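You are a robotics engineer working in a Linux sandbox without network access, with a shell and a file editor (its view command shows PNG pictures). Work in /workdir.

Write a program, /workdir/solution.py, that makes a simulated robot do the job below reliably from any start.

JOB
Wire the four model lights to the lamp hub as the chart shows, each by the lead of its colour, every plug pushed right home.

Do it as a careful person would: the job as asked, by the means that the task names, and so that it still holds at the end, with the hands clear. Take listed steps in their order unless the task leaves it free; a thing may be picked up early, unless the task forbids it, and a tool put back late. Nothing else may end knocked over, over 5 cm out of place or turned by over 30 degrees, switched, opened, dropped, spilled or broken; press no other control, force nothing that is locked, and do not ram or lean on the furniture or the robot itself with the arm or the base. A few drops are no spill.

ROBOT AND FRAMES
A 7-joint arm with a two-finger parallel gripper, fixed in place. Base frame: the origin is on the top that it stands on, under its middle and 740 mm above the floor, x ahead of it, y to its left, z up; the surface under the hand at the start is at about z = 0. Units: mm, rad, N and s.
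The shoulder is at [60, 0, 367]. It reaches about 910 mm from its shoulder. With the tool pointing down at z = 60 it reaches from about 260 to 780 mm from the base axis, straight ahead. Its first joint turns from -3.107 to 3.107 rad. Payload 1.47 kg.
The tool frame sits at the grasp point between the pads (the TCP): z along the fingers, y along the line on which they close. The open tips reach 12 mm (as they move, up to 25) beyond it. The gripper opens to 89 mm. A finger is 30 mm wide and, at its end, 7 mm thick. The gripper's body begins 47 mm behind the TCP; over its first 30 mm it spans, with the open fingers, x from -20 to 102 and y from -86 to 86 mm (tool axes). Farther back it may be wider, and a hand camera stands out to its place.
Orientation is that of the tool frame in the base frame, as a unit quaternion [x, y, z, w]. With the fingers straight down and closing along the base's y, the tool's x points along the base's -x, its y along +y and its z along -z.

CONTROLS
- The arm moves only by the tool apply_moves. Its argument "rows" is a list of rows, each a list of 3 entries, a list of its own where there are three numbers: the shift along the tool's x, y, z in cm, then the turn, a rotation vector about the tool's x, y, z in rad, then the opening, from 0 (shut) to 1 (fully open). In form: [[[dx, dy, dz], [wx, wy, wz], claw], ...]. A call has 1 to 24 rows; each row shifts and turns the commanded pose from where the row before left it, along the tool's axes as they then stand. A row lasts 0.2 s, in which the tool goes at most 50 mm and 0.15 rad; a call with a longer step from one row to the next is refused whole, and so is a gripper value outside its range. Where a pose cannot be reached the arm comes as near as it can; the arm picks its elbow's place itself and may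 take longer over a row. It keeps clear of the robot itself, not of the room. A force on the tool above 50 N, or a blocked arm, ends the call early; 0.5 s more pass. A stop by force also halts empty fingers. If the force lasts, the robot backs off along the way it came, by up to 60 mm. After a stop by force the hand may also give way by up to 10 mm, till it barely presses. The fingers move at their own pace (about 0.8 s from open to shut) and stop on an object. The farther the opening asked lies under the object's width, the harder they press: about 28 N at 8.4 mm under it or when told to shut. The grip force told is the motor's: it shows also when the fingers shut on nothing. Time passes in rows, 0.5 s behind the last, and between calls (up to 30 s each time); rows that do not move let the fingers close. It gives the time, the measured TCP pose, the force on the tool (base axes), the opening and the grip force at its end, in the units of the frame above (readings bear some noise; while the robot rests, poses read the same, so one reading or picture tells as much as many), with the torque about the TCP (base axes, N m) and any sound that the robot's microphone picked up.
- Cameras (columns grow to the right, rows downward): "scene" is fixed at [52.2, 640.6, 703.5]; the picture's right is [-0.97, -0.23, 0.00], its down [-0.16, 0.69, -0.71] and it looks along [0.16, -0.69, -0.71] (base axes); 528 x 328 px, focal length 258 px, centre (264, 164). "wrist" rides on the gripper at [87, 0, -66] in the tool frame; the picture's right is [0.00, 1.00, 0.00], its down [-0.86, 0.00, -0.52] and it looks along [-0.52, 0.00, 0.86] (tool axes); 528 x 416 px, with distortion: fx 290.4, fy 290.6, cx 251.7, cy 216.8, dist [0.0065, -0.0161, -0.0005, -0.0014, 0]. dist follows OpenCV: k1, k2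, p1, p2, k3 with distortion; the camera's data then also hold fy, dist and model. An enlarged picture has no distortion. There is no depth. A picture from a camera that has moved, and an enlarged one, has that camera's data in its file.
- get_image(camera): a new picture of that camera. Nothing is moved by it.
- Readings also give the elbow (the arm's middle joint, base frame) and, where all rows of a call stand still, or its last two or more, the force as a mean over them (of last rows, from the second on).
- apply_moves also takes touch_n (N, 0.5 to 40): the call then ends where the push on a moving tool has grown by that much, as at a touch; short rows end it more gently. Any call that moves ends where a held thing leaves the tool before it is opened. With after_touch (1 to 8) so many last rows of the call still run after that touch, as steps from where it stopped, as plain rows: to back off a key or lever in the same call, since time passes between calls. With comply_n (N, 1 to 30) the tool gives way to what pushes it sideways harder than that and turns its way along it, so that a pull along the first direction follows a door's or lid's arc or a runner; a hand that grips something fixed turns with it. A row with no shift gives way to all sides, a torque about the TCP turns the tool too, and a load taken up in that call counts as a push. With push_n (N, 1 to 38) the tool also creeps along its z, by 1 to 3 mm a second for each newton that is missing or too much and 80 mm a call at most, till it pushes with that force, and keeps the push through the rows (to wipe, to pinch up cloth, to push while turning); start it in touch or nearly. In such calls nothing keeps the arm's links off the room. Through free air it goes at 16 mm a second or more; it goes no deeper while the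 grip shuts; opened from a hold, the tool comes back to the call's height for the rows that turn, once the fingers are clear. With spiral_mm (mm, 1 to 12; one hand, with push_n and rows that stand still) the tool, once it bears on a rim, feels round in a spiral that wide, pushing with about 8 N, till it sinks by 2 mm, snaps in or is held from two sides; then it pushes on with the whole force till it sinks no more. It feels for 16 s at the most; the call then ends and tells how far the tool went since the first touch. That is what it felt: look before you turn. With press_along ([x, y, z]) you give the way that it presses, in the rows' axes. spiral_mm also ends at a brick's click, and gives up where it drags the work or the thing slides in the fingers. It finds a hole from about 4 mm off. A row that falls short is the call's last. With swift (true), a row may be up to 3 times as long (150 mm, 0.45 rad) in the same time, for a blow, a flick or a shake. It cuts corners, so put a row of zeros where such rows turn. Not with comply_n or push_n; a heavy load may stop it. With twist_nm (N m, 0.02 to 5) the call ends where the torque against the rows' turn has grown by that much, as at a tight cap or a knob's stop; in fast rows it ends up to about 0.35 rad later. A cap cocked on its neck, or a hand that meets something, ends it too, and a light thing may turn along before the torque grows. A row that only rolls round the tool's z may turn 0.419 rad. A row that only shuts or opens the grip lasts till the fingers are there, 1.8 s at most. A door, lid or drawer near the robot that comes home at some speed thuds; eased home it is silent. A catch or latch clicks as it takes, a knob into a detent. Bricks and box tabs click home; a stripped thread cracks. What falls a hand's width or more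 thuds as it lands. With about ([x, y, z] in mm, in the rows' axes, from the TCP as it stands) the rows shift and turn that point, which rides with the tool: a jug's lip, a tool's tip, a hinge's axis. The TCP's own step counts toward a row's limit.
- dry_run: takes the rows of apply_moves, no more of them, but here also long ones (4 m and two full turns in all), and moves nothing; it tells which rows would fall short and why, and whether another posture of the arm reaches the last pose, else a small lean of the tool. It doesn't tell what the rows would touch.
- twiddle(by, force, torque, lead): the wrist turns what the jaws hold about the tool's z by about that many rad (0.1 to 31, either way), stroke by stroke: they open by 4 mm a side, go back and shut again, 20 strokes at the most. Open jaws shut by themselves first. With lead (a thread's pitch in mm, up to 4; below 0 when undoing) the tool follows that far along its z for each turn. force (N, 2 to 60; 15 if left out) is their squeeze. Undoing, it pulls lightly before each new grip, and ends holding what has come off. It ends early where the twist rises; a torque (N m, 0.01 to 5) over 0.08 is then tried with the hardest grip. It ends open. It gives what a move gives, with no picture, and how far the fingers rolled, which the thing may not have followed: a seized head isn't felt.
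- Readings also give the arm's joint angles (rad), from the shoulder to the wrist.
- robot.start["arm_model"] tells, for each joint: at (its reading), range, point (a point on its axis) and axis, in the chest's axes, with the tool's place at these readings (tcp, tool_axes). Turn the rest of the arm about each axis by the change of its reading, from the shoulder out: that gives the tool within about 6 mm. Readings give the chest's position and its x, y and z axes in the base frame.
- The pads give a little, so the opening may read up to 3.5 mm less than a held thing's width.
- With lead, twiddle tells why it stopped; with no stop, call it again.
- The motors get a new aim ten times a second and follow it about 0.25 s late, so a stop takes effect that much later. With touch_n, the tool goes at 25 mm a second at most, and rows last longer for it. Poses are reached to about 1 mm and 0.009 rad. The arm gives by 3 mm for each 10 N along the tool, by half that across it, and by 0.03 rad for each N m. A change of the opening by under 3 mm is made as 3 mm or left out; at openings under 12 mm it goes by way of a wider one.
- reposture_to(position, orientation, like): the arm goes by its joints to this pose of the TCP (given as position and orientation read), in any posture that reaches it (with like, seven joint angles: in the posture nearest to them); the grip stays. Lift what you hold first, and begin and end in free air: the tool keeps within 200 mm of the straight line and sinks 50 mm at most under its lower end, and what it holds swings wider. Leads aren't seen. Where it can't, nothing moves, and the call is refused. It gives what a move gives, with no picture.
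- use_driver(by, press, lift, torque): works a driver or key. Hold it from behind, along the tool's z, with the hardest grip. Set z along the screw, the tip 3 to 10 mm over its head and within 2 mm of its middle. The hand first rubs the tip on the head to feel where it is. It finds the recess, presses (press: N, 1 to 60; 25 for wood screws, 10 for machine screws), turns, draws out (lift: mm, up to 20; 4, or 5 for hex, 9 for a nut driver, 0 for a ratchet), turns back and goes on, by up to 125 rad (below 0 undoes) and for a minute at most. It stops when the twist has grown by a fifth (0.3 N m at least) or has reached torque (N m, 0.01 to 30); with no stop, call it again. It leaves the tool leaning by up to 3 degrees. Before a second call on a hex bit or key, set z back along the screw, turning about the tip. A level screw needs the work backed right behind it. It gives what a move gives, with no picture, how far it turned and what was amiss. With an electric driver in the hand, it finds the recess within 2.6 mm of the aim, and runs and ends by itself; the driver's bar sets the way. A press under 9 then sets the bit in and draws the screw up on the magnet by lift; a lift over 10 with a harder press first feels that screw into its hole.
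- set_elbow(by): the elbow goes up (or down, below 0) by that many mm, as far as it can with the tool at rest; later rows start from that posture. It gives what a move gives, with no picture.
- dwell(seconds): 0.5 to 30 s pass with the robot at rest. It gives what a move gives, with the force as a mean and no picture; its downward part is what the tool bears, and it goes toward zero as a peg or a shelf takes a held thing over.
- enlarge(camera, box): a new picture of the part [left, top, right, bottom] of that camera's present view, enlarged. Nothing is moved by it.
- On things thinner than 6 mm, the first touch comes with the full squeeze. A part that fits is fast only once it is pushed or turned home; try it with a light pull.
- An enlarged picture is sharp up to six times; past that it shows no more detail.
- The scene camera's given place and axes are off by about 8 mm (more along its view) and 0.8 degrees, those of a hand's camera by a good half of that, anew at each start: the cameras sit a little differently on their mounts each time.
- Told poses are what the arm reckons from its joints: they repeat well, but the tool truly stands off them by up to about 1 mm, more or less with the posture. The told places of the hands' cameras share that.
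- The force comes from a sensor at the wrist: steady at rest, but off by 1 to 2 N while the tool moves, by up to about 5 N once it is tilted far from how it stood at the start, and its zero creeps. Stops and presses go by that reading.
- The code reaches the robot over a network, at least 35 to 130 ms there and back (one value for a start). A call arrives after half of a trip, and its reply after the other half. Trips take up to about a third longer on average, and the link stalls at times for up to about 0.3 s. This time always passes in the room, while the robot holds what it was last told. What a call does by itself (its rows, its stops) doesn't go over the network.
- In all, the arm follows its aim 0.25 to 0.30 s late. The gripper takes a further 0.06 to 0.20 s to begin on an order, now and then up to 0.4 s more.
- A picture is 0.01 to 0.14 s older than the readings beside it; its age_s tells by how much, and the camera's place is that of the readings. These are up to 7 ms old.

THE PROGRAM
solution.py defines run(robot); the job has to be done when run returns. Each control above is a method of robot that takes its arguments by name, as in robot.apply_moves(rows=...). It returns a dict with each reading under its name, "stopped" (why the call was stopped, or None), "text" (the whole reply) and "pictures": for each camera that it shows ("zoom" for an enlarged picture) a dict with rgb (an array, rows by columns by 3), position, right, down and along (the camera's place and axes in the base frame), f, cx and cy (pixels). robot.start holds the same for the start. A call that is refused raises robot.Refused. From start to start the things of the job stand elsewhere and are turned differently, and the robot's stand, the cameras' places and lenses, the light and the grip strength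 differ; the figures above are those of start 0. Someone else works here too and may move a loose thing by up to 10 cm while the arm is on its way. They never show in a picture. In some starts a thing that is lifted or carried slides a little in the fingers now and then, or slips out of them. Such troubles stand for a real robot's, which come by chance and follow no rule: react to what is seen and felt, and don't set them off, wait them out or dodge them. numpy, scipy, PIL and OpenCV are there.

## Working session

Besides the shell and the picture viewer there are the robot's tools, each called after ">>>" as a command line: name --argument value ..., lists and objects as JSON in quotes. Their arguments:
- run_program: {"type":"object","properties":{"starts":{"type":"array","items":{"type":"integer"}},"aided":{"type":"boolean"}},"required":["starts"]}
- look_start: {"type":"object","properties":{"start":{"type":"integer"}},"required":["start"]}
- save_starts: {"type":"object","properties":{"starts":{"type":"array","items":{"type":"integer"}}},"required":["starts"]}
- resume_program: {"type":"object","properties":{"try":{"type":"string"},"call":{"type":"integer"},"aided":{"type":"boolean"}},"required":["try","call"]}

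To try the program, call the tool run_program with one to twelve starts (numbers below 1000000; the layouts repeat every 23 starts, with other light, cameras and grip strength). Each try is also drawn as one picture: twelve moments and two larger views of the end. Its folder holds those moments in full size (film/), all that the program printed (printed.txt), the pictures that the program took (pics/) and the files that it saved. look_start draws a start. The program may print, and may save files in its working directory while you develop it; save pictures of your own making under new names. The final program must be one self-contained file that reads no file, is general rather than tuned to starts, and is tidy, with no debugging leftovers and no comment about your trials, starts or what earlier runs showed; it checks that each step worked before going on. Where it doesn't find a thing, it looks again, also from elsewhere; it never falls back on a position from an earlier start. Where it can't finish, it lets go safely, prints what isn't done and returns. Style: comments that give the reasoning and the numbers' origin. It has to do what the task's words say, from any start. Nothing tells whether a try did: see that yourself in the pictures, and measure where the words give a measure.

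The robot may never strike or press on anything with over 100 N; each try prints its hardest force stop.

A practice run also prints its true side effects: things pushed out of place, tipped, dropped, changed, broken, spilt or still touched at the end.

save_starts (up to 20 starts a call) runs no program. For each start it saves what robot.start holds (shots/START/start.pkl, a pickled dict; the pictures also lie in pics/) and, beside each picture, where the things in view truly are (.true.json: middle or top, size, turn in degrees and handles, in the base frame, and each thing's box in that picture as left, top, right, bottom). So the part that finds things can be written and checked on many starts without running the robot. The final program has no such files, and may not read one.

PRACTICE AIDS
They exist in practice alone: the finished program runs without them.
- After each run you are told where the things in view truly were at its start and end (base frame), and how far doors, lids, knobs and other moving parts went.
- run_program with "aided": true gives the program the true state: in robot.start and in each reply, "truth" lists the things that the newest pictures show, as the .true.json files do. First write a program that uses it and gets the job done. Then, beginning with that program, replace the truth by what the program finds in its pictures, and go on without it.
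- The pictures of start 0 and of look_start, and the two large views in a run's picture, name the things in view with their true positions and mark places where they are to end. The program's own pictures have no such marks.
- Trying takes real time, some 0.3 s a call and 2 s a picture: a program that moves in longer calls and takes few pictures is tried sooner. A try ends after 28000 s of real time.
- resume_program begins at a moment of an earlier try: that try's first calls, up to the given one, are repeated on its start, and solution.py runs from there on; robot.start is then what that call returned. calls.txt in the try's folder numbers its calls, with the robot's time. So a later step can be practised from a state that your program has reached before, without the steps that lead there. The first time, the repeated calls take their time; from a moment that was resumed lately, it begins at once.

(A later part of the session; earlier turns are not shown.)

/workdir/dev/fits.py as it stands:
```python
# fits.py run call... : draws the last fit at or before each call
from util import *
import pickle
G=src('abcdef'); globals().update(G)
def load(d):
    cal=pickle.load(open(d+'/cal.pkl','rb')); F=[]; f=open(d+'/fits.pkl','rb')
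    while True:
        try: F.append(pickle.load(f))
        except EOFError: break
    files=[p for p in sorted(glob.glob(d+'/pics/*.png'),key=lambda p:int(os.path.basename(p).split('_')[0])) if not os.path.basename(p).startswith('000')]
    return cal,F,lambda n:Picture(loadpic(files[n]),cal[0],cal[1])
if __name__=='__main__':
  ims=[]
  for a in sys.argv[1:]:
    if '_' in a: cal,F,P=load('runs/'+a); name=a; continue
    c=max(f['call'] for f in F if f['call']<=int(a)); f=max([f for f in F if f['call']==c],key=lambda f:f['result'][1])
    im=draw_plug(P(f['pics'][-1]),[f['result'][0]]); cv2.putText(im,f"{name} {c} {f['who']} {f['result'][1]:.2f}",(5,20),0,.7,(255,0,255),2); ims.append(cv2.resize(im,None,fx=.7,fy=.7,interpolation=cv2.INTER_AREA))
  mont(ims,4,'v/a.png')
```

```bash
cd /workdir && cat src/d_sockets.py src/e_chart.py src/f_plugs.py; cat dev/dbg.py dev/over.py dev/lg.sh dev/mkres.py dev/util.py
```

```text
# --------------------------------------------------------------------------
# The sockets, and the camera's mounting
# --------------------------------------------------------------------------

def socket_score(flat, step, on_hub):
    """How much each place of a flattened picture looks like the middle of a socket:
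    a pale ring on the black hub, or a dark disc on a light's wood."""
    span = np.arange(-round(13 / step), round(13 / step) + 1) * step
    radius = np.hypot(*np.meshgrid(span, span))
    pattern = (radius < SOCKET_RADIUS) & (radius > 3.2) if on_hub else radius > SOCKET_RADIUS
    pattern = cv2.GaussianBlur(pattern.astype(np.float32), (0, 0), 1 / step)
    red = flat[..., 0] - cv2.GaussianBlur(flat[..., 0], (0, 0), 10 / step)     # the glossy hub mirrors lamps
    red = cv2.copyMakeBorder(red, *[len(span) // 2] * 4, cv2.BORDER_REPLICATE)
    return cv2.matchTemplate(red, pattern, cv2.TM_CCOEFF_NORMED)


def whole_view(picture, height, step):
    """A picture taken straight down, flattened on a level plane: grid and colours."""
    reach = (picture.eye[2] - height) * np.array(picture.rgb.shape[1::-1]) / 2 / picture.f
    middle = picture.on_plane(np.array(picture.rgb.shape[1::-1]) / 2, height * UP)
    right = heading(bearing(picture.axes[:, 0]))
    grid = plane_grid(middle, *reach, step, right, np.cross(right, UP))
    return grid, picture.flatten(grid, step)


def find_ports(picture):
    """Four rings in a row, one pitch apart; None if there are none."""
    step = 1.5
    grid, flat = whole_view(picture, SOCKET_Z, step)
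    score = socket_score(flat, step, True) * (hue_saturation_value(flat)[1] < 0.4)
    near = cv2.dilate(score, np.ones((3, 3), np.uint8))
    best, ports = 0.7, None
    for ends in itertools.combinations(peaks(score, 0.6, 6), 2):
        if abs(np.linalg.norm(np.subtract(*ends)) * step - 3 * PORT_PITCH) < 8:
            cells = tuple(np.round(np.linspace(*ends, 4)).astype(int).T)
            if near[cells].min() > best:
                best, ports = near[cells].min(), grid[cells]
    return ports


def find_lights(picture, front):
    """Sockets that lie in wood and have a white label in front."""
    step = 1.5
    grid, flat = whole_view(picture, SOCKET_Z, step)
    hue, saturation, value = hue_saturation_value(flat)
    wood = (hue > 20) & (hue < 50) & (saturation > 0.25)
    score = socket_score(flat, step, False) * (ring_mean(wood, 13 / step, 18 / step) > 0.6)
    sockets = []
    for cell in peaks(score, 0.85, 10):
        label = plane_grid(grid[cell] + LABEL_AHEAD * front, 28, 8, 2, np.cross(UP, front), front)
        _, paleness, brightness = hue_saturation_value(picture.sample(picture.project(label)))
        white = (paleness < 0.25) & (brightness > 0.7 * np.median(value[wood]))
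        if (white.mean(0) > 0.3).mean() > 0.75:
            sockets.append(grid[cell])
    return sockets


def socket_pixel(picture, socket, on_hub, reach):
    """Where a picture shows a socket's middle, sought within `reach` mm; None if it is hidden."""
    if not picture.inside(picture.project(socket), 14 * picture.scale(socket)):
        return None
    step = 0.5
    grid = plane_grid(socket, reach + 13, reach + 13, step)
    score = socket_score(picture.flatten(grid, step), step, on_hub)
    score[np.linalg.norm(grid - socket, axis=-1) > reach] = 0
    if score.max() < 0.55:
        return None
    middle = grid[np.unravel_index(score.argmax(), score.shape)]
    # Fit a circle to the rim; a cord or a shadow may spoil part of it.
    spokes, radii = heading(np.arange(72) * 5 * DEG), SOCKET_RADIUS + np.arange(-2.5, 2.5, 0.1)
    red = picture.sample(picture.project(middle + spokes[:, None] * radii[:, None]))[..., 0]
    slope = np.gradient(cv2.GaussianBlur(red, (0, 0), 2, sigmaY=0.01), axis=1) * (-1 if on_hub else 1)
    weight = np.clip(slope - 0.6 * slope.max(1, keepdims=True), 0, None) + 1e-9
    rim = weight @ radii / weight.sum(1)
    fit = least_squares(lambda x: rim - x[2] - spokes[:, :2] @ x[:2], [0, 0, SOCKET_RADIUS],
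                        loss="cauchy", f_scale=0.2)
    if np.mean(np.abs(fit.fun) < 0.5) < 0.6:
        return None
    return picture.project(middle + [*fit.x[:2], 0])


def calibrate(pictures, sockets, mount):
    """Fit the camera's mounting and the sockets' places (hub first) to all the views."""
    for reach in (17, 17, 5):      # under half the pitch, so that no port is taken for its neighbour
        sightings = [(picture, n, socket_pixel(picture, socket, n < 4, reach))
                     for picture in pictures for n, socket in enumerate(sockets)]
        sightings = [s for s in sightings if s[2] is not None]

        def unpack(x):
            for picture in pictures:
                picture.remount(x[:6])
            return np.column_stack([x[7:].reshape(-1, 2), np.full(len(sockets), x[6])])

        def misses(x):
            places = unpack(x)
            seen = [(picture.project(places[n]) - pixel) / picture.scale(places[n])
                    for picture, n, pixel in sightings]
            return np.concatenate([*seen, x[:3] / 50, x[3:6] * 10, (places - sockets).ravel() / 200])

        fit = least_squares(misses, np.r_[mount, sockets[0, 2], sockets[:, :2].ravel()],
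                            loss="soft_l1", f_scale=0.4, x_scale="jac")
        mount, sockets = fit.x[:6], unpack(fit.x)
    counts = np.bincount([n for _, n, _ in sightings], minlength=len(sockets))
    if counts.min() < 1 or counts[:4].min() < 3 or np.median(np.abs(fit.fun[:2 * len(sightings)])) > 0.8:
        raise Trouble("the views of the sockets do not agree")
    return mount, sockets


# --------------------------------------------------------------------------
# The chart: each row has a port's number, a bar in the lead's colour and a
# light's name.  Rows and ports are both numbered in reading order.
# --------------------------------------------------------------------------

def label_print(picture, socket, front):
    """The name on a light's label, cut to its letters."""
    flat = picture.flatten(plane_grid(socket + LABEL_AHEAD * front, 36.5, 8, 0.25, np.cross(UP, front), front), 0.25)
    _, saturation, value = hue_saturation_value(flat)
    ink = (value < 0.5 * np.percentile(value, 80)) & (saturation < 0.4)
    if ink.sum() < 200:
        raise Trouble("a label cannot be read")
    (top, left), (bottom, right) = np.percentile(np.argwhere(ink), [0.2, 99.8], axis=0).astype(int)
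    return flat[max(top - 3, 0):bottom + 4, max(left - 3, 0):right + 4].mean(-1)


def likeness(word, field):
    """The best correlation of a word with a field of the chart, at any size that fits."""
    best = 0.0
    for width in np.geomspace(0.3, 1, 60) * field.shape[1]:
        for stretch in (0.8, 0.9, 1.0, 1.1, 1.25):
            height = round(width * stretch * word.shape[0] / word.shape[1])
            if 8 <= height <= field.shape[0]:
                small = cv2.resize(word, (round(width), height), interpolation=cv2.INTER_AREA)
                best = max(best, cv2.matchTemplate(field, small, cv2.TM_CCOEFF_NORMED).max())
    return best


def read_chart(picture, hub, front, names):
    """For each port: the hue of its lead and the number of its light among `names`."""
    upward = np.cos(CHART_LEAN) * UP - np.sin(CHART_LEAN) * front
    middle = at_height(hub - CHART_BEHIND * front, 0) + 140 * upward
    flat = picture.flatten(plane_grid(middle, 400, 190, 1, np.cross(UP, front), -upward), 1)
    hue, saturation, value = hue_saturation_value(flat)
    coloured = (saturation > 0.25) & (value > 50)
    _, parts, boxes, _ = cv2.connectedComponentsWithStats(coloured.astype(np.uint8))
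    long = [n for n, (_, _, w, h, _) in enumerate(boxes) if 100 < w < 240 and h < w / 4]
    bars = max(([m for m in long if abs(boxes[m, 0] - boxes[n, 0]) < 25] for n in long),
               key=len, default=[])      # the bars stand one under another
    if len(bars) != len(names):
        raise Trouble(f"the chart shows {len(bars)} bars for {len(names)} lights")
    hues, scores = [], []
    for n in sorted(bars, key=lambda n: boxes[n, 1]):
        hues.append(np.degrees(np.angle(np.exp(1j * DEG * hue[parts == n]).mean())))
        x, y, w, h, _ = boxes[n]
        field = flat[max(y + h // 2 - w // 5, 0):y + h // 2 + w // 6, x + w:x + w + round(1.15 * w)].mean(-1)
        scores.append([likeness(name, field) for name in names])
    rows, lights = linear_sum_assignment(scores, maximize=True)
    if np.array(scores)[rows, lights].min() < 0.6:
        raise Trouble("the chart's names do not match the labels")
    return hues, lights


# --------------------------------------------------------------------------
# Plugs.  A plug's pose is given like the hand's, with z along the pin: its
# lean is 90 degrees when it lies and 0 when it stands in a socket.
# --------------------------------------------------------------------------

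LYING = 90 * DEG


def along_plug(plug, distance):
    """The point on a plug's axis that far ahead of the body's front."""
    return plug[..., :3] + distance * tool_axes(plug)[..., 2]


def plug_parts():
    """Points whose convex hulls are the rounded body and the boot, in the plug's axes."""
    ways = np.array([unit(w) for w in itertools.product((-2, -1, 0, 1, 2), repeat=3) if any(w)])
    inner = np.array([PLUG_HALF, PLUG_HALF, BODY_LENGTH / 2]) - EDGE_RADIUS
    body = [signs * inner + EDGE_RADIUS * way - [0, 0, BODY_LENGTH / 2]
            for signs in np.array(list(itertools.product((-1, 1), repeat=3)))
            for way in ways if (way * signs >= 0).all()]
    circle = heading(np.arange(16) * np.pi / 8)
    boot = [radius * circle - (BODY_LENGTH + back) * UP for radius, back in zip(BOOT_RADII, (0, BOOT_LENGTH))]
    return np.array(body), np.vstack(boot)


PLUG_PARTS = plug_parts()


def lead_layer(rgb, lead_hue):
    """How strongly each pixel has a lead's colour: about 0.5 on a plug, 0 on anything grey.
    Wood, half saturated, is only 13 degrees of hue from yellow; a plug's shaded faces
    drift as far, but they are deeply saturated."""
    hue, saturation, value = hue_saturation_value(rgb)
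    off = np.abs((hue - lead_hue + 180) % 360 - 180)
    allowed = np.interp(saturation, [0.6, 0.8], [12, 24])
    return (np.clip((allowed - off) / 6, 0, 1) * saturation * value / (value + 60)).astype(np.float32)


def spot_plugs(picture, lead_hue, middle, reach):
    """Rough poses of the lying plugs of one colour within `reach` of a place, the clearest first."""
    step, half = 1.25, 32
    grid = plane_grid(at_height(middle, middle[2] + 3), reach, reach, step)
    layer = np.clip(picture.flatten(grid, step, lead_layer(picture.rgb, lead_hue)) / 0.3, 0, 1)
    layer, grid = np.pad(layer, half), np.pad(grid, ((half, half), (half, half), (0, 0)), "edge")
    offsets = plane_grid(np.zeros(3), 30, 30, step)
    patterns = {}
    for yaw in np.arange(0, 360, 10) * DEG:
        along, across = offsets @ heading(yaw), np.abs(offsets @ heading(yaw + np.pi / 2))
        behind = -along - BODY_LENGTH / 2
        width = np.where(behind < 0, PLUG_HALF, np.interp(behind, [0, BOOT_LENGTH, 13], [*BOOT_RADII, CORD_RADIUS]))
        shape = (across < width + 0.4) & (along < BODY_LENGTH / 2)
        patterns[yaw] = cv2.GaussianBlur(shape.astype(np.float32), (0, 0), 0.8)
    found = []
    for row, col in peaks(cv2.GaussianBlur(layer, (0, 0), 4 / step), 0.6, 10)[:30]:
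        patch = layer[row - half:row + half + 1, col - half:col + half + 1]
        if patch.shape != (2 * half + 1, 2 * half + 1):
            continue
        scores = {yaw: cv2.matchTemplate(patch, p, cv2.TM_CCOEFF_NORMED) for yaw, p in patterns.items()}
        yaw = max(scores, key=lambda yaw: scores[yaw].max())
        cell = np.add((row, col), np.unravel_index(scores[yaw].argmax(), scores[yaw].shape)) - len(scores[yaw]) // 2
        front = at_height(grid[tuple(cell)], middle[2]) + BODY_LENGTH / 2 * heading(yaw)
        found.append((scores[yaw].max(), np.array([*front, yaw, LYING])))
    plugs = []
    for score, plug in sorted(found, key=lambda f: -f[0]):
        if score > 0.6 and all(np.linalg.norm(along_plug(plug, -13) - along_plug(p, -13)) > 11 for p in plugs):
            plugs.append(plug)
    return plugs


def outline(picture, plug):
    """Points of a plug (in its own axes) that lie on its outline in a picture, with the outline's normals."""
    axes = tool_axes(plug)
    spacing = picture.scale(plug[:3])      # one point to a millimetre
    pixels = [picture.project(plug[:3] + part @ axes.T).astype(np.float32) for part in PLUG_PARTS]
    hulls = [cv2.convexHull(p, returnPoints=False).ravel() for p in pixels]
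    points, normals = [], []
    for n, (part, hull) in enumerate(zip(PLUG_PARTS, hulls)):
        corners = pixels[n][hull]
        sides = np.roll(corners, -1, 0) - corners
        lengths = np.linalg.norm(sides, axis=1)
        way = np.r_[0, np.cumsum(lengths)]
        for distance in np.arange(0, way[-1], spacing):
            k = np.searchsorted(way, distance, "right") - 1
            share = (distance - way[k]) / lengths[k]
            point = (1 - share) * part[hull[k]] + share * part[hull[(k + 1) % len(hull)]]
            place = tuple(map(float, corners[k] + share * sides[k]))
            free = cv2.pointPolygonTest(pixels[1 - n][hulls[1 - n]], place, True) < -spacing
            if free and point[2] > 1 - BODY_LENGTH - BOOT_LENGTH:
                points.append(point)
                normals.append(sides[k, ::-1] * [1, -1] / lengths[k])
    return np.array(points), np.array(normals)


def fit_plug(pictures, lead_hue, guess, spread, reaches=(4, 2.5, 1.5, 1)):
    """Fit a plug's outline to the edges of its colour.  `spread` tells how far the guess may be
    off, along its own axes and in yaw and lean.  Gives the pose and the share of the outline seen."""
    layers = [lead_layer(picture.rgb, lead_hue) for picture in pictures]
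    spread, change = np.array(spread, float), np.zeros(5)

    def pose(change):
        return guess + np.r_[tool_axes(guess) @ change[:3], change[3:]]

    for reach in reaches:
        plug, edges = pose(change), []
        for picture, layer in zip(pictures, layers):
            points, normals = outline(picture, plug)
            scale, pixels = picture.scale(plug[:3]), picture.project(plug[:3] + points @ tool_axes(plug).T)
            offsets = np.arange(-reach, reach + 0.01, 0.05) * scale
            profile = picture.sample(pixels[:, None] + normals[:, None] * offsets[:, None], layer)
            fall = -np.gradient(cv2.GaussianBlur(profile, (0, 0), 3, sigmaY=0.01), axis=1)
            weight = np.clip(fall - 0.6 * fall.max(1, keepdims=True), 0, None) ** 2 + 1e-12
            seen = (np.ptp(profile, axis=1) > 0.1) & (fall.max(1) > 0.002) & picture.inside(pixels, reach * scale)
            found = pixels + normals * (weight @ offsets / weight.sum(1))[:, None]
            edges.append((picture, points, normals * seen[:, None] / scale, found, seen))

        def misses(change):
            plug = pose(change)
            return np.concatenate([((picture.project(plug[:3] + points @ tool_axes(plug).T) - found) * normals).sum(1)
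                                   for picture, points, normals, found, _ in edges])

        # The misses of neighbouring points are not independent: the guess weighs as for 0.5 mm noise.
        change = least_squares(lambda c: np.r_[soft(misses(c), reach / 5), 0.5 * c / spread], change,
                               x_scale=[1, 1, 1, 0.05, 0.05]).x
    seen = np.concatenate([edge[-1] for edge in edges])
    return pose(change), np.mean(seen & (np.abs(misses(change)) < 0.6))


def soft(misses, scale):
    """Misses shrunk so that far ones, from a crossing cord or a finger, hardly count."""
    return np.sign(misses) * scale * np.sqrt(np.log1p((misses / scale) ** 2))




import pickle
_LOG = open("log.txt", "w")
_CALLS = [0]
def log(*a):
    print(f"[{_CALLS[0]}]", *a, file=_LOG, flush=True)
    if a[0] in ("TROUBLE",): print(*a)
def extra(reply):
    return [l for l in reply['text'].split('\n') if not l.startswith(('time','position','orient','ft_f','moment','gripper_w','grasp_f','joint','elbow','chest'))]
def save(arm, bench, hues, lights):
    pickle.dump((arm.mount, arm.gains, bench.sockets, bench.front, hues, lights), open('cal.pkl', 'wb'))
    log("cal", arm.mount[:3].round(1), bench.hub.round(1), np.round(hues), lights)
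np.set_printoptions(precision=2, suppress=True, linewidth=200)
class _Counted:
    def __init__(s, r): s._r = r
    def __getattr__(s, k):
        v = getattr(s._r, k)
        if k in ('start', 'Refused') or not callable(v): return v
        def f(**kw):
            _CALLS[0] += 1
            return v(**kw)
        return f
_run = run
def run(robot):
    _run(_Counted(robot))
_PICS = []
_look = Arm.look
def look(self, *a, **k):
    p = _look(self, *a, **k); p.data['n'] = len(_PICS); _PICS.append(_CALLS[0]); return p
Arm.look = look
_fit = fit_plug
_FITS = open('fits.pkl', 'wb')
def fit_plug(pictures, hue, guess, spread, *a, **k):
    r = _fit(pictures, hue, guess, spread, *a, **k)
    import sys
    pickle.dump(dict(call=_CALLS[0], pics=[p.data['n'] for p in pictures], hue=hue, guess=guess, spread=spread, result=r, who=sys._getframe(1).f_code.co_name), _FITS); _FITS.flush()
    return r
def checkpoint(w, lead, number):
    log("==", lead, number)
    pickle.dump((w.arm.mount, w.arm.gains, w.bench.sockets, w.bench.front, w.hues, w.lights, set(w.standing), w.hand.aim_error, w.arm.opening), open(f'state_{_CALLS[0]}.pkl', 'wb'))
_run0 = run
def run(robot):
    pickle.dump({k: v for k, v in robot.start.items() if k != 'pictures'}, open('start.pkl', 'wb'))
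    _run0(robot)
# over.py run [first last] : the overview pictures of a run
from util import *
d='runs/'+sys.argv[1]; a,b=map(int,sys.argv[2:4]) if len(sys.argv)>2 else (0,99)
fs=[f for f in sorted(glob.glob(d+'/pics/*_wrist.png'),key=lambda p:int(os.path.basename(p).split('_')[0]))][8:]
ims=[]
for f in fs[a:b]:
    p=loadpic(f); i=bgr(p['rgb']*170./np.percentile(p['rgb'],70))
    if p['position'][2]>400 and p['along'][2]<-.98: i=i[70:400]
    else: i=cv2.resize(i,(419,330))
    cv2.putText(i,os.path.basename(f)[:4],(3,15),0,.6,(255,0,255),2); ims.append(i)
mont(ims,3,'v/a.png'); print(len(fs))
# lg.sh run [pattern-to-drop]
for d in runs/$1*; do echo "#### $d"; grep -v "check\|${2:-zzzz}" $d/log.txt | sed -E 's/\.0\b//g; s/([0-9])\. /\1 /g; s/([0-9])\.\]/\1]/g; s/  */ /g; s/\[ /[/g' | awk '{ if ($2=="press") { printf "%s press n=%d", $1, NF-2; for(i=(NF>6?NF-3:3);i<=NF;i++) printf " %s",$i; print "" } else print }' | cut -c1-130 | head -${3:-120}; done
# usage: mkres.py run_dir script [state.pkl] -> solution.py that can be resumed
import sys,pickle,base64,glob,re,numpy as np
d,script=sys.argv[1:3]
n=int(re.search(r'start(\d+)',d).group(1))
sys.path.insert(0,'dev'); from util import loadpic
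st=pickle.load(open('shots/0/start.pkl','rb'))
lens=loadpic(d+'/pics/000_wrist'); lens.pop('rgb')
import os
if os.path.exists(d+'/start.pkl'): st=pickle.load(open(d+'/start.pkl','rb'))
else: st=pickle.load(open(f'shots/{n}/start.pkl','rb'))
st={k:v for k,v in st.items() if k not in('pictures','text')}; st['pictures']={'wrist':lens}
state=pickle.load(open(sys.argv[3] if len(sys.argv)>3 else d+'/cal.pkl','rb'))
blob=base64.b64encode(pickle.dumps((st,state))).decode()
code=''.join(open(f).read() for f in sorted(glob.glob('src/*.py')))+open('dev/dbg.py').read()
code+=f'''
import base64
_ST,STATE=pickle.loads(base64.b64decode("{blob}"))
_ST['pictures']['wrist']['rgb']=np.zeros((416,528,3),np.uint8)
def resumed(robot,opening=FULL_OPENING):
    r=_Counted(robot); r.start=_ST; arm=Arm(r); arm.mount,arm.gains=STATE[:2]; arm.opening=opening; arm.rest()
    return arm
'''+open(script).read()
open('solution.py','w').write(code)
import json,glob,sys,numpy as np,cv2,os
sys.path.insert(0,'/workdir')
from mont import mont
def loadpic(path):
    path=path.rsplit('.',1)[0] if path.endswith(('.png','.json')) else path
    j=json.load(open(path+'.json')); j={k:(np.array(v) if isinstance(v,list) else v) for k,v in j.items()}
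    j['rgb']=cv2.imread(path+'.png')[...,::-1].copy(); return j
def src(*names):
    g={}
    files=sorted(glob.glob('/workdir/src/*.py'))
    for f in files:
        if not names or os.path.basename(f)[0] in names[0]: exec(compile(open(f).read(),f,'exec'),g)
    exec(open('/workdir/dev/draw.py').read(),g)
    return g
def bgr(rgb): return np.clip(rgb,0,255).astype(np.uint8)[...,::-1].copy()
np.set_printoptions(precision=2,suppress=True,linewidth=170)
```

```bash
cd /workdir && sh dev/lg.sh 021 "xxxx" 110 | cut -c1-200 | grep -v "check\|sight\|press\|hold\|loose" | head -150; ls runs | tail; ls runs/021_start3 runs/021_start3/film
```

```text
#### runs/021_start2
[32] cal [1.3 -0.4 5 ] [561 -105.3 27.5] [52 -139 133 3] [6 4 7 5]
[32] == 0 0
[38] plan [100 100] None
[38] moving 0.86 12 0 [561 100] [162 110]
[45] found [593.7 36.4 2.2] [162 88] 0.93
[61] plan [100 1.3] 52
[68] found [555.2 99.8 2.8] [136 85] 0.89
[74] insert 0.32 [136 110]
[109] seated [0.2 -0 0.1] 1 True
[112] == 0 6
[117] plan [100] None
[117] moving 1.38 1 0 [561 100] [139 110]
[124] found [587.8 -9.8 2.1] [139 88] 0.93
[139] plan [0.3] 60
[146] found [560.1 101.9 7.6] [115 88] 0.88
[152] insert 0.1 [114 100]
[179] seated [-0.3 -0.1 0.5] 1 True
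[182] == 3 3
[188] plan [4.9 2.4] 60
[195] found [500.1 121 7.5] [7 88] 0.92
[201] insert 1.23 [7 60]
[228] seated [-0 -0.1 -0.1] 1 True
[231] == 3 5
[236] plan [3.8] 45
[243] found [492.1 80.7 3.7] [62 79] 0.96
[243] TROUBLE 3 5 the plug is not seen to lie flat on the table
[247] == 3 5
[252] plan [3.8] 45
[252] moving 1.49 1 3.141592653589793 [501 100] [62 90]
[259] found [492.5 83 4.1] [62 93] 1
[274] plan [1.2] 52
[281] found [503.7 99.2 4.3] [85 84] 0.94
[287] insert 0.08 [85 90]
[317] seated [-0.2 0 -0.1] 0.86 True
[320] == 2 2
[326] plan [100 100] None
[326] moving 1.51 24 3.141592653589793 [501 100] [200 130]
[333] found [623.7 83.6 3.8] [200 92] 1
[349] plan [100 0.7] 60
[356] found [501.9 98.8 8 ] [135 85] 0.88
[362] insert 0.48 [135 80]
[373] SLID [-2.3 -0 0.9] 1.4 0.52
[391] seated [-0.2 -0 1.6] 0.6 False
[410] seated [0.3 -0.1 3.6] 0.88 False
[429] seated [-1.2 0.2 3.4] 0.61 True
[432] == 2 7
[437] plan [0.5] 60
[444] found [604.1 154.2 3 ] [96 87] 0.87
[450] insert 0.4 [96 70]
[475] seated [-0.1 -0 0.2] 0.62 True
[478] == 1 1
[484] plan [4.9] 52
[491] found [552.4 21 4 ] [-4 87] 0.89
[497] insert 1.52 [-4 80]
[524] seated [-0.3 -0 0.8] 0.89 True
[527] == 1 4
[532] plan [] None
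[532] moving 2.34 6 0 [541 100] [29 110]
[539] found [537.8 -21.6 3 ] [29 88] 0.94
[554] plan [1.4] 52
[561] found [543.3 101.9 3 ] [97 87] 0.88
[567] insert 0.43 [97 130]
[597] seated [0.1 -0 -0 ] 1 True
#### runs/021_start3
[32] cal [-0.3 -1 -1.9] [471 321.2 27.7] [50 -139 130 4] [6 4 7 5]
[32] == 0 0
[38] plan [100 100] None
[38] moving 1.42 11 3.141592653589793 [269 409] [230 195]
[45] found [390 422.8 8.7] [230 93] 1
[61] plan [0.9 100 ] 60
[68] found [268.9 410.1 5.5] [194 91] 0.97
[74] insert 0.62 [194 155]
[100] seated [0.1 0.4 0.3] 1 True
[103] == 0 6
[108] plan [100] None
[108] moving 5.31 1 3.141592653589793 [340 480] [206 155]
[115] found [425.8 382.5 8 ] [206 93] 1
[117] blocked 13 23.4 [-0.2 -0.2 15.7]
[119] TROUBLE 0 6 a move was stopped in row 2: the force on the tool passed its limit at 51 N (the readings are from after the sto
[123] == 0 6
[128] plan [100] None
[128] moving 5.33 1 0 [340 480] [206 155]
[135] found [424.5 383.3 6.6] [206 88] 0.93
[150] plan [1.8] 52
[157] found [340.5 479.8 6.2] [162 90] 0.96
[163] insert 0.09 [162 145]
[189] seated [0.2 0.4 0.5] 1 True
[192] == 3 3
[198] plan [100] None
[198] moving 1.54 6 0 [340 480] [60 75]
[205] found [262.6 336.4 10 ] [60 91] 0.93
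[221] plan [2.5] 52
[228] found [341.4 476.2 5 ] [66 87] 0.97
[234] insert 0.74 [66 115]
[262] seated [0.1 0.1 0.8] 1 True
[265] == 3 5
[270] plan [] None
[270] moving 2.68 4 0 [435 470] [32 55]
[277] found [304.8 305.4 8.6] [33 90] 0.93
[292] plan [1.6] 52
[299] found [432.9 467.1 4.4] [69 87] 0.97
[305] insert 0.59 [69 135]
[337] seated [-0 0.1 0.3] 0.84 True
[340] == 2 2
[346] plan [100 100] None
[346] moving 1.09 17 3.141592653589793 [298 438] [208 175]
[353] found [375.7 509.5 7.8] [208 92] 1
[369] plan [100 0.7] 60
[376] found [296.6 438.6 5.1] [176 90] 0.97
[382] insert 0.43 [176 125]
[393] SLID [-1.6 0.1 0.4] 0.8 0.64
[411] seated [-0.5 -0.4 1.5] 0.77 True
[414] == 2 7
[419] plan [0.5] 60
[426] found [378.8 573.9 5.3] [135 90] 0.97
[432] insert 0.29 [135 115]
[457] seated [0.1 0 0.3] 0.59 True
[460] == 1 1
[466] plan [3.2] 52
[473] found [354.5 394.2 4.1] [16 88] 0.96
[479] insert 2.08 [16 135]
[507] seated [0.1 0.1 0.7] 0.86 True
[510] == 1 4
[515] plan [] None
[515] moving 3.6 15 0 [340 480] [52 135]
[522] found [377.8 348.5 8.1] [53 90] 0.83
[527] TROUBLE 1 4 a move was stopped in row 6: the force on the tool changed by as much as was asked; the commanded pose now lies 
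[535] == 1 4
[541] plan [] None
[541] moving 2.59 14 0 [340 480] [78 135]
[548] found [374.2 358 8.7] [77 92] 0.71
#### runs/021_start4
[32] cal [2.7 -0.1 1.4] [458.5 -104.9 28.9] [52 -141 134 3] [6 4 7 5]
[32] == 0 0
[38] plan [100] None
[38] moving 2.85 12 3.141592653589793 [519 100] [181 130]
[45] found [556.3 -38.2 7.4] [181 93] 1
[61] plan [1.4] 52
[68] found [519.7 111.9 5 ] [150 89] 0.96
[74] insert 0.44 [150 110]
[100] seated [-0.1 -0.1 0.4] 1 True
[103] == 0 6
[108] plan [100] None
[108] moving 2.44 1 3.141592653589793 [519 100] [185 90]
[115] found [544.3 3.4 8.4] [184 90] 1
[130] plan [1.2] 52
[137] found [518.4 98.9 7 ] [93 90] 0.97
[143] insert 0.35 [93 60]
[169] seated [-0 0 -0.2] 1 True
016_start3
016_start4
017_start3
018_start3
019_start0
020_start2
020_start3
021_start2
021_start3
021_start4
runs/021_start3:
cal.pkl
calls.txt
film
film.png
fits.pkl
log.txt
pics
printed.txt
solution.py
start.pkl
state_103.pkl
state_123.pkl
state_192.pkl
state_265.pkl
state_32.pkl
state_340.pkl
state_414.pkl
state_460.pkl
state_510.pkl
state_535.pkl
state_563.pkl
state_588.pkl
state_615.pkl
state_640.pkl
state_675.pkl
state_700.pkl

runs/021_start3/film:
00_0s.png
01_42s.png
02_80s.png
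03_131s.png
04_185s.png
05_269s.png
06_375s.png
07_523s.png
08_683s.png
09_843s.png
10_988s.png
11_1138s.png
```

```bash
cd /workdir && python3 dev/over.py 021_start3 1 16; sed -n 113,122p runs/021_start3/calls.txt | cut -c1-400; tail -60 runs/021_start3/log.txt | cut -c1-220
```

```text
38
113 160.0 s enlarge
114 161.5 s apply_moves
115 161.6 s enlarge
116 162.9 s apply_moves
117 164.1 s apply_moves
118 165.1 s apply_moves
119 166.1 s apply_moves
120 166.2 s get_image
121 167.0 s apply_moves
122 168.4 s apply_moves
[615] == 1 4
[620] loose [372. 362.   5.] [93. 90.] 0.77 0.19
[620] plan [] None
[620] moving 2.46 13 0 [340. 480.] [ 93. 135.]
[627] found [371.7 363.3   7. ] [92. 87.] 0.72
[632] TROUBLE 1 4 a move was stopped in row 2: the held thing left the tool; the commanded pose is now the measured one
[640] == 1 4
[645] loose [373. 364.   7.] [96. 88.] 0.78 0.19
[645] plan [] None
[645] moving 2.44 14 0 [340. 480.] [ 96. 135.]
[652] found [372.8 364.1  13.9] [ 95. 104.] 0.66
[657] TROUBLE 1 4 a move was stopped in row 3: the force on the tool changed by as much as was asked; the commanded pose now lies on the row's line, as far along as the tool got
[669] check 0 1.0
[669] check 6 1.0
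[669] check 3 1.0
[669] check 5 1.0
[669] check 2 1.0
[669] check 7 0.46
[669] check 1 1.0
[669] check 4 0.0
[672] check 0 1.0
[672] check 6 0.35
[672] check 3 0.03
[672] check 5 1.0
[672] check 2 1.0
[672] check 7 0.42
[672] check 1 1.0
[672] check 4 0.0
[675] check 0 1.0
[675] check 6 1.0
[675] check 3 1.0
[675] check 5 1.0
[675] check 2 1.0
[675] check 7 0.92
[675] check 1 1.0
[675] check 4 0.0
[675] == 1 4
[680] loose [371. 365.   5.] [100.  87.] 0.87 0.17
[680] plan [] None
[680] moving 2.38 14 0 [305. 402.] [100. 175.]
[687] found [370.7 366.4   8. ] [101.  83.] 0.75
[692] TROUBLE 1 4 a move was stopped in row 10: the force on the tool changed by as much as was asked; the commanded pose now lies on the row's line, as far along as the tool got
[700] == 1 4
[705] loose [367. 364.   5.] [110.  88.] 0.85 0.14
[705] plan [] None
[705] moving 2.25 12 0 [298. 353.] [110. 195.]
[712] found [366.8 364.6   7.6] [111.  81.] 0.65
[727] loose [314. 350.   5.] [195.  88.] 0.79 0.13
[727] plan [] None
[727] moving 1.91 3 0 [305. 402.] [195. 175.]
[734] found [314.3 351.8  10.7] [196.  73.] 0.79
[739] TROUBLE 1 4 the plug slipped out of the fingers
[748] check 0 1.0
[748] check 6 1.0
[748] check 3 1.0
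[748] check 5 1.0
[748] check 2 1.0
[748] check 7 0.55
[748] check 1 1.0
[748] check 4 0.0
```

View /workdir/v/a.png

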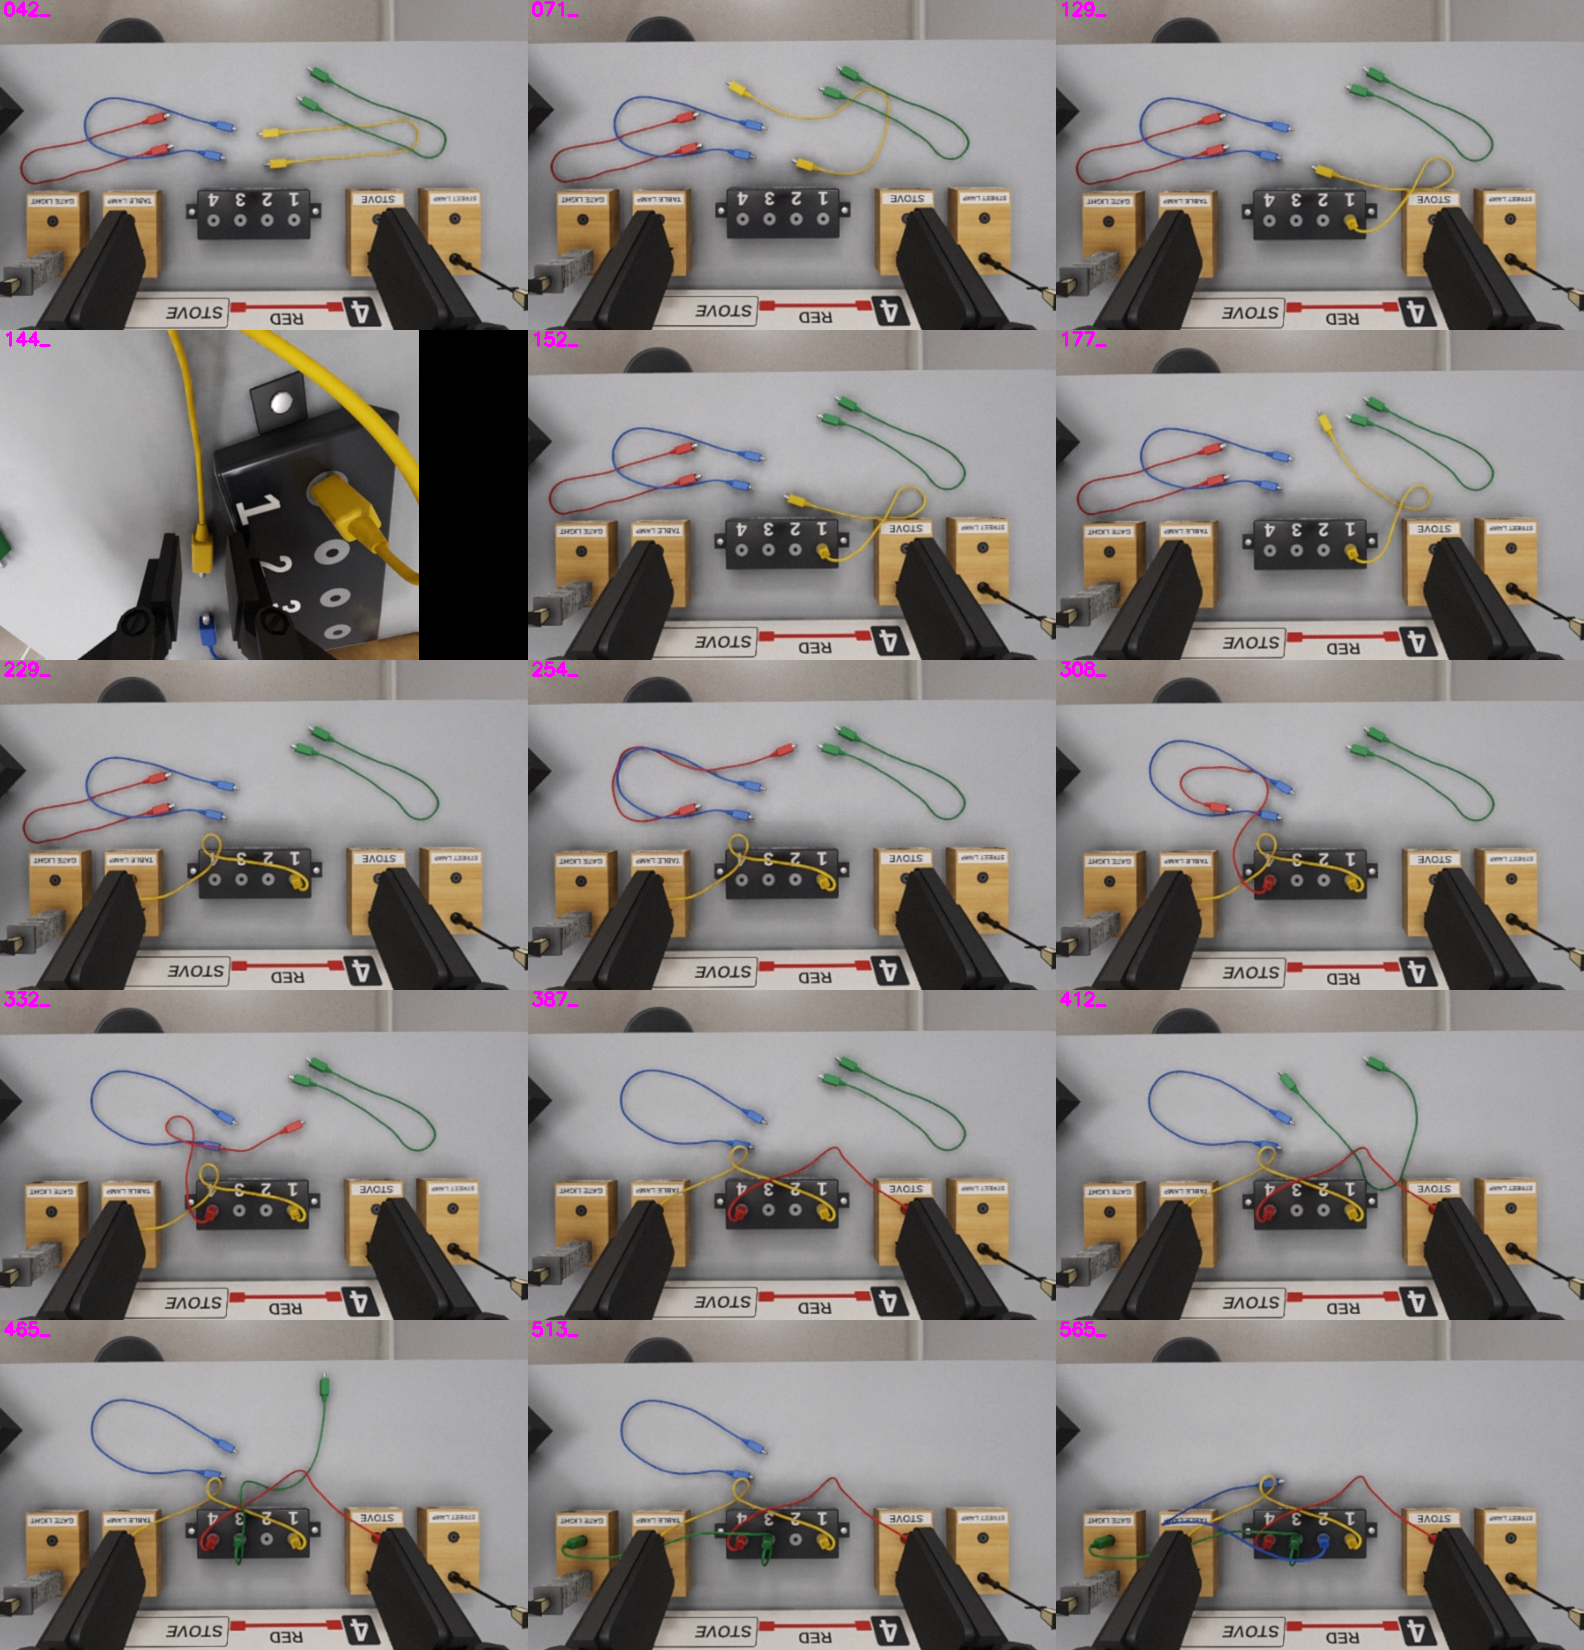

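```bash
cd /workdir && python3 dev/fits.py 021_start2 362 373 391 410 429 && cp v/a.png v/b.png; python3 dev/fits.py 021_start3 376 382 393 411; grep "press\|sight\|hold" runs/021_start2/log.txt | awk -F'[][]' '$2>355 && $2<430' ; grep "press\|sight\|hold" runs/021_start3/log.txt | awk -F'[][]' '$2>375 && $2<412'
```

```text
[361] hold 0.6 13.3 [-0.   0.8  0.9] [-0.   0.8 39.9] 30.2 0.8
[373] sight [0. 0. 0.] 0 [-0.   0.3 -0.1] 0.5
[387] press 10.4:0/0 8.1:0/0 8.1:6/2 7.9:8/1 5.2:8/1 4.6:9/1 4.2:13/1 3.8:16/3 3.2:19/1 2.8:21/1 2.4:25/2 1.2:26/1
[405] press 3.8:3/1 3.7:7/2 3.6:10/1 3.5:14/2 3.5:18/2 3.4:22/2 3.1:25/2 2.7:26/1 2.3:30/3 2.3:34/2 2.2:36/2 2.1:40/2
[424] press 4.4:0/1 3.3:3/1 3.2:4/1 3.0:10/1 2.9:12/2 2.8:16/3 2.5:20/3 2.2:25/4 2.1:27/2 1.9:29/2 1.7:32/1S 1.7:37/3
[381] hold 0.0 13.3 [-0.   0.6  0.4] [-0.1  0.6 39.6] 30.0 0.94
[393] sight [-0.7  1.5  0.4] 2 [-0.   0.1 -0.3] 0.55
[407] press 9.2:0/0 8.0:2/1 7.5:4/1 6.1:7/2 5.6:8/1 4.6:12/1 4.3:14/2 3.5:17/1 2.3:18/1 1.3:19/1 0.8:22/0S 0.8:25/2
```

View /workdir/v/b.png

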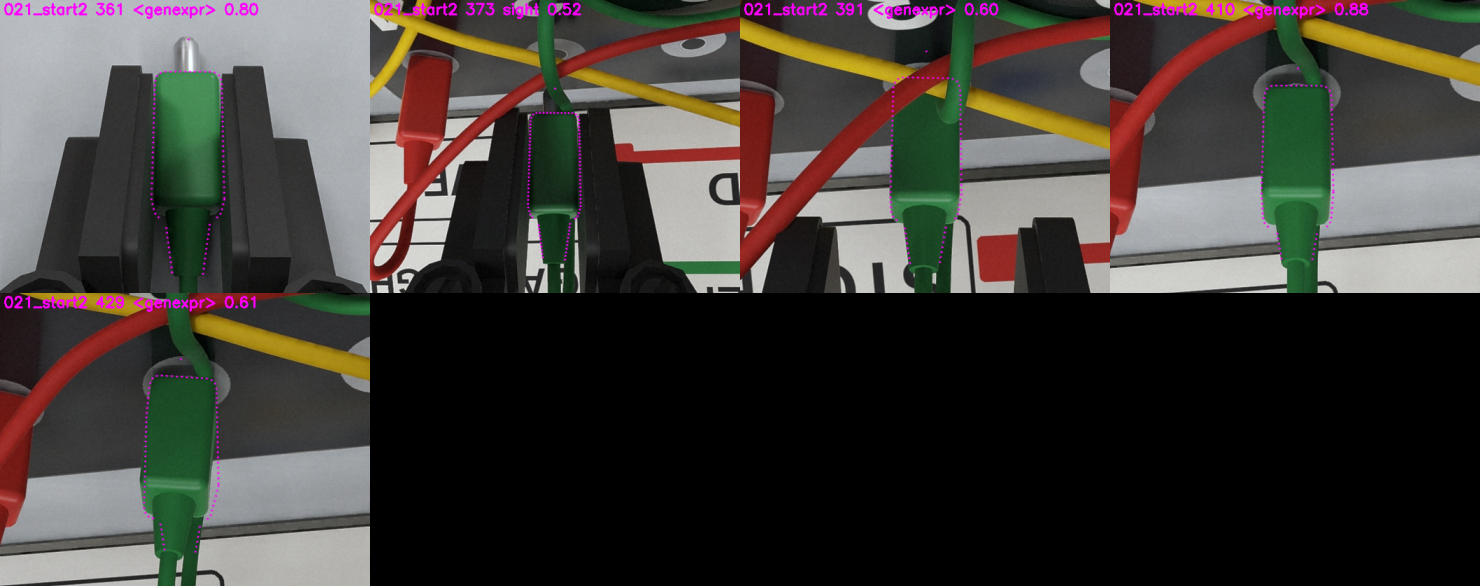

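View /workdir/v/a.png

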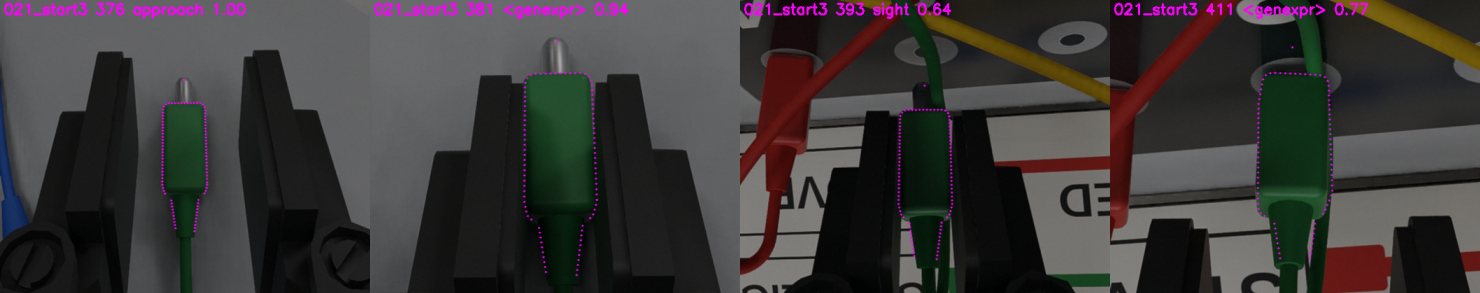

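```bash
cd /workdir && python3 dev/over.py 021_start3 15 27; grep -n "" runs/021_start3/calls.txt | sed -n 518,536p | cut -c1-100 | tr '\n' ';'; cp v/a.png v/b.png; python3 dev/over.py 021_start4 1 19; tail -n +60 runs/021_start4/log.txt | grep -v "check\|press\|sight\|hold" | cut -c1-170
```

```text
38
518:518 796.4 s dwell;519:519 798.2 s apply_moves;520:520 798.3 s enlarge;521:521 799.8 s apply_moves;522:522 799.8 s enlarge;523:523 801.0 s apply_moves;524:524 803.2 s apply_moves;525:525 805.1 s apply_moves;526:526 808.3 s apply_moves;527:527 810.9 s apply_moves;528:528 811.0 s get_image;529:529 812.8 s apply_moves;530:530 814.2 s apply_moves;531:531 815.2 s apply_moves;532:532 817.0 s apply_moves;533:533 818.4 s apply_moves;534:534 819.8 s apply_moves;535:535 822.4 s apply_moves;536:536 824.0 s apply_moves;36
[319] loose [415. -11.   6.] [29. 86.] 1.0 0.0
[320] loose [463.  95.   7.] [35. 90.] 1.0 0.0
[320] plan [100.   3.] 52
[327] found [461.3  94.8   9. ] [34. 94.] 0.94
[333] insert 1.62 [34. 80.]
[358] seated [-0.1 -0.1 -0.1] 1.0 True
[361] == 1 4
[366] loose [414.  -9.   4.] [49. 89.] 1.0 0.0
[366] plan [100.] None
[366] moving 1.65 4 3.141592653589793 [439. 100.] [ 49. 110.]
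[373] found [413.8  -7.8   7.9] [48. 84.] 0.99
[388] loose [443. 100.   6.] [89. 93.] 0.99 0.0
[388] plan [0.8] 60
[395] found [443.1  98.4   7.1] [89. 90.] 0.97
[401] insert 0.1 [89. 90.]
[430] seated [-0.2 -0.1  0.5] 1.0 True
[433] == 2 2
[438] loose [487.  29.   4.] [147.  89.] 1.0 0.0
[439] loose [471. -19.   5.] [152.  88.] 0.84 0.09
[439] plan [2.7] 45
[446] found [488.4  29.    4.8] [148.  90.] 0.97
[452] insert 0.54 [148.  90.]
[479] seated [-0.1 -0.1 -0. ] 0.82 True
[482] == 2 7
[487] loose [474. -15.   6.] [118.  87.] 0.89 0.14
[487] plan [] None
[487] moving 3.38 23 0 [439. 100.] [118.  90.]
[494] found [474.  -14.5   8.5] [118.  88.] 0.82
[496] blocked 13.0 24.4 [0.7 0.3 5.7]
[498] TROUBLE 2 7 a move was stopped in row 2: the force on the tool passed its limit at 68 N (the readings are from after the stop); the commanded pose is now the measur
[502] == 2 7
[507] loose [474. -15.   6.] [117.  88.] 0.9 0.11
[507] plan [] None
[507] moving 3.37 23 0 [439. 100.] [117.  90.]
[514] found [475.2 -14.7   6.8] [117.  89.] 0.81
[516] blocked 13.0 23.9 [ 0.9 -0.3  4. ]
[519] blocked 43.0 23.5 [ 2.1 -0.6 22.7]
[528] == 2 7
[533] loose [476. -14.   6.] [115.  88.] 0.89 0.1
[533] plan [] None
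[533] moving 3.36 23 0 [439. 100.] [115.  90.]
[540] found [476.1 -13.9   7.1] [115.  89.] 0.82
[542] blocked 13.0 23.9 [ 0.9 -0.6  3.5]
[544] TROUBLE 2 7 the arm fell short of a pose
[547] == 2 7
[553] loose [476. -13.   6.] [114.  88.] 0.89 0.13
[553] plan [] None
[553] moving 3.36 23 0 [439. 100.] [114.  90.]
[560] found [476.8 -13.5   6.5] [114.  91.] 0.82
[565] TROUBLE 2 7 a move was stopped in row 4: the force on the tool changed by as much as was asked; the commanded pose now lies on the row's line, as far along as the t
[580] == 2 7
[585] loose [468.  -9.   7.] [101.  89.] 0.9 0.06
[585] plan [] None
[585] moving 3.3 22 0 [439. 100.] [101.  90.]
[592] found [469.1  -8.3   8.5] [100.  91.] 0.81
[597] TROUBLE 2 7 a move was stopped in row 3: the force on the tool changed by as much as was asked; the commanded pose now lies on the row's line, as far along as the t
[605] == 2 7
[610] loose [466.  -6.   7.] [99. 88.] 0.89 0.09
[610] plan [] None
[610] moving 3.29 22 0 [439. 100.] [99. 90.]
[617] found [466.7  -5.8   9.9] [97. 92.] 0.74
[622] TROUBLE 2 7 a move was stopped in row 3: the force on the tool changed by as much as was asked; the commanded pose now lies on the row's line, as far along as the t
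[637] == 2 7
[642] loose [466.  -5.   6.] [99. 89.] 0.89 0.08
[642] plan [] None
[642] moving 3.29 22 0 [439. 100.] [99. 90.]
[649] found [465.9  -5.4   6.8] [99. 89.] 0.81
[654] TROUBLE 2 7 a move was stopped in row 3: the force on the tool changed by as much as was asked; the commanded pose now lies on the row's line, as far along as the t
[662] == 2 7
[667] loose [464.  -5.   6.] [99. 89.] 0.9 0.09
[667] plan [] None
[667] moving 3.28 22 0 [439. 100.] [99. 90.]
[674] found [464.3  -5.1   6.7] [99. 89.] 0.79
[679] TROUBLE 2 7 a move was stopped in row 3: the force on the tool changed by as much as was asked; the commanded pose now lies on the row's line, as far along as the t
```

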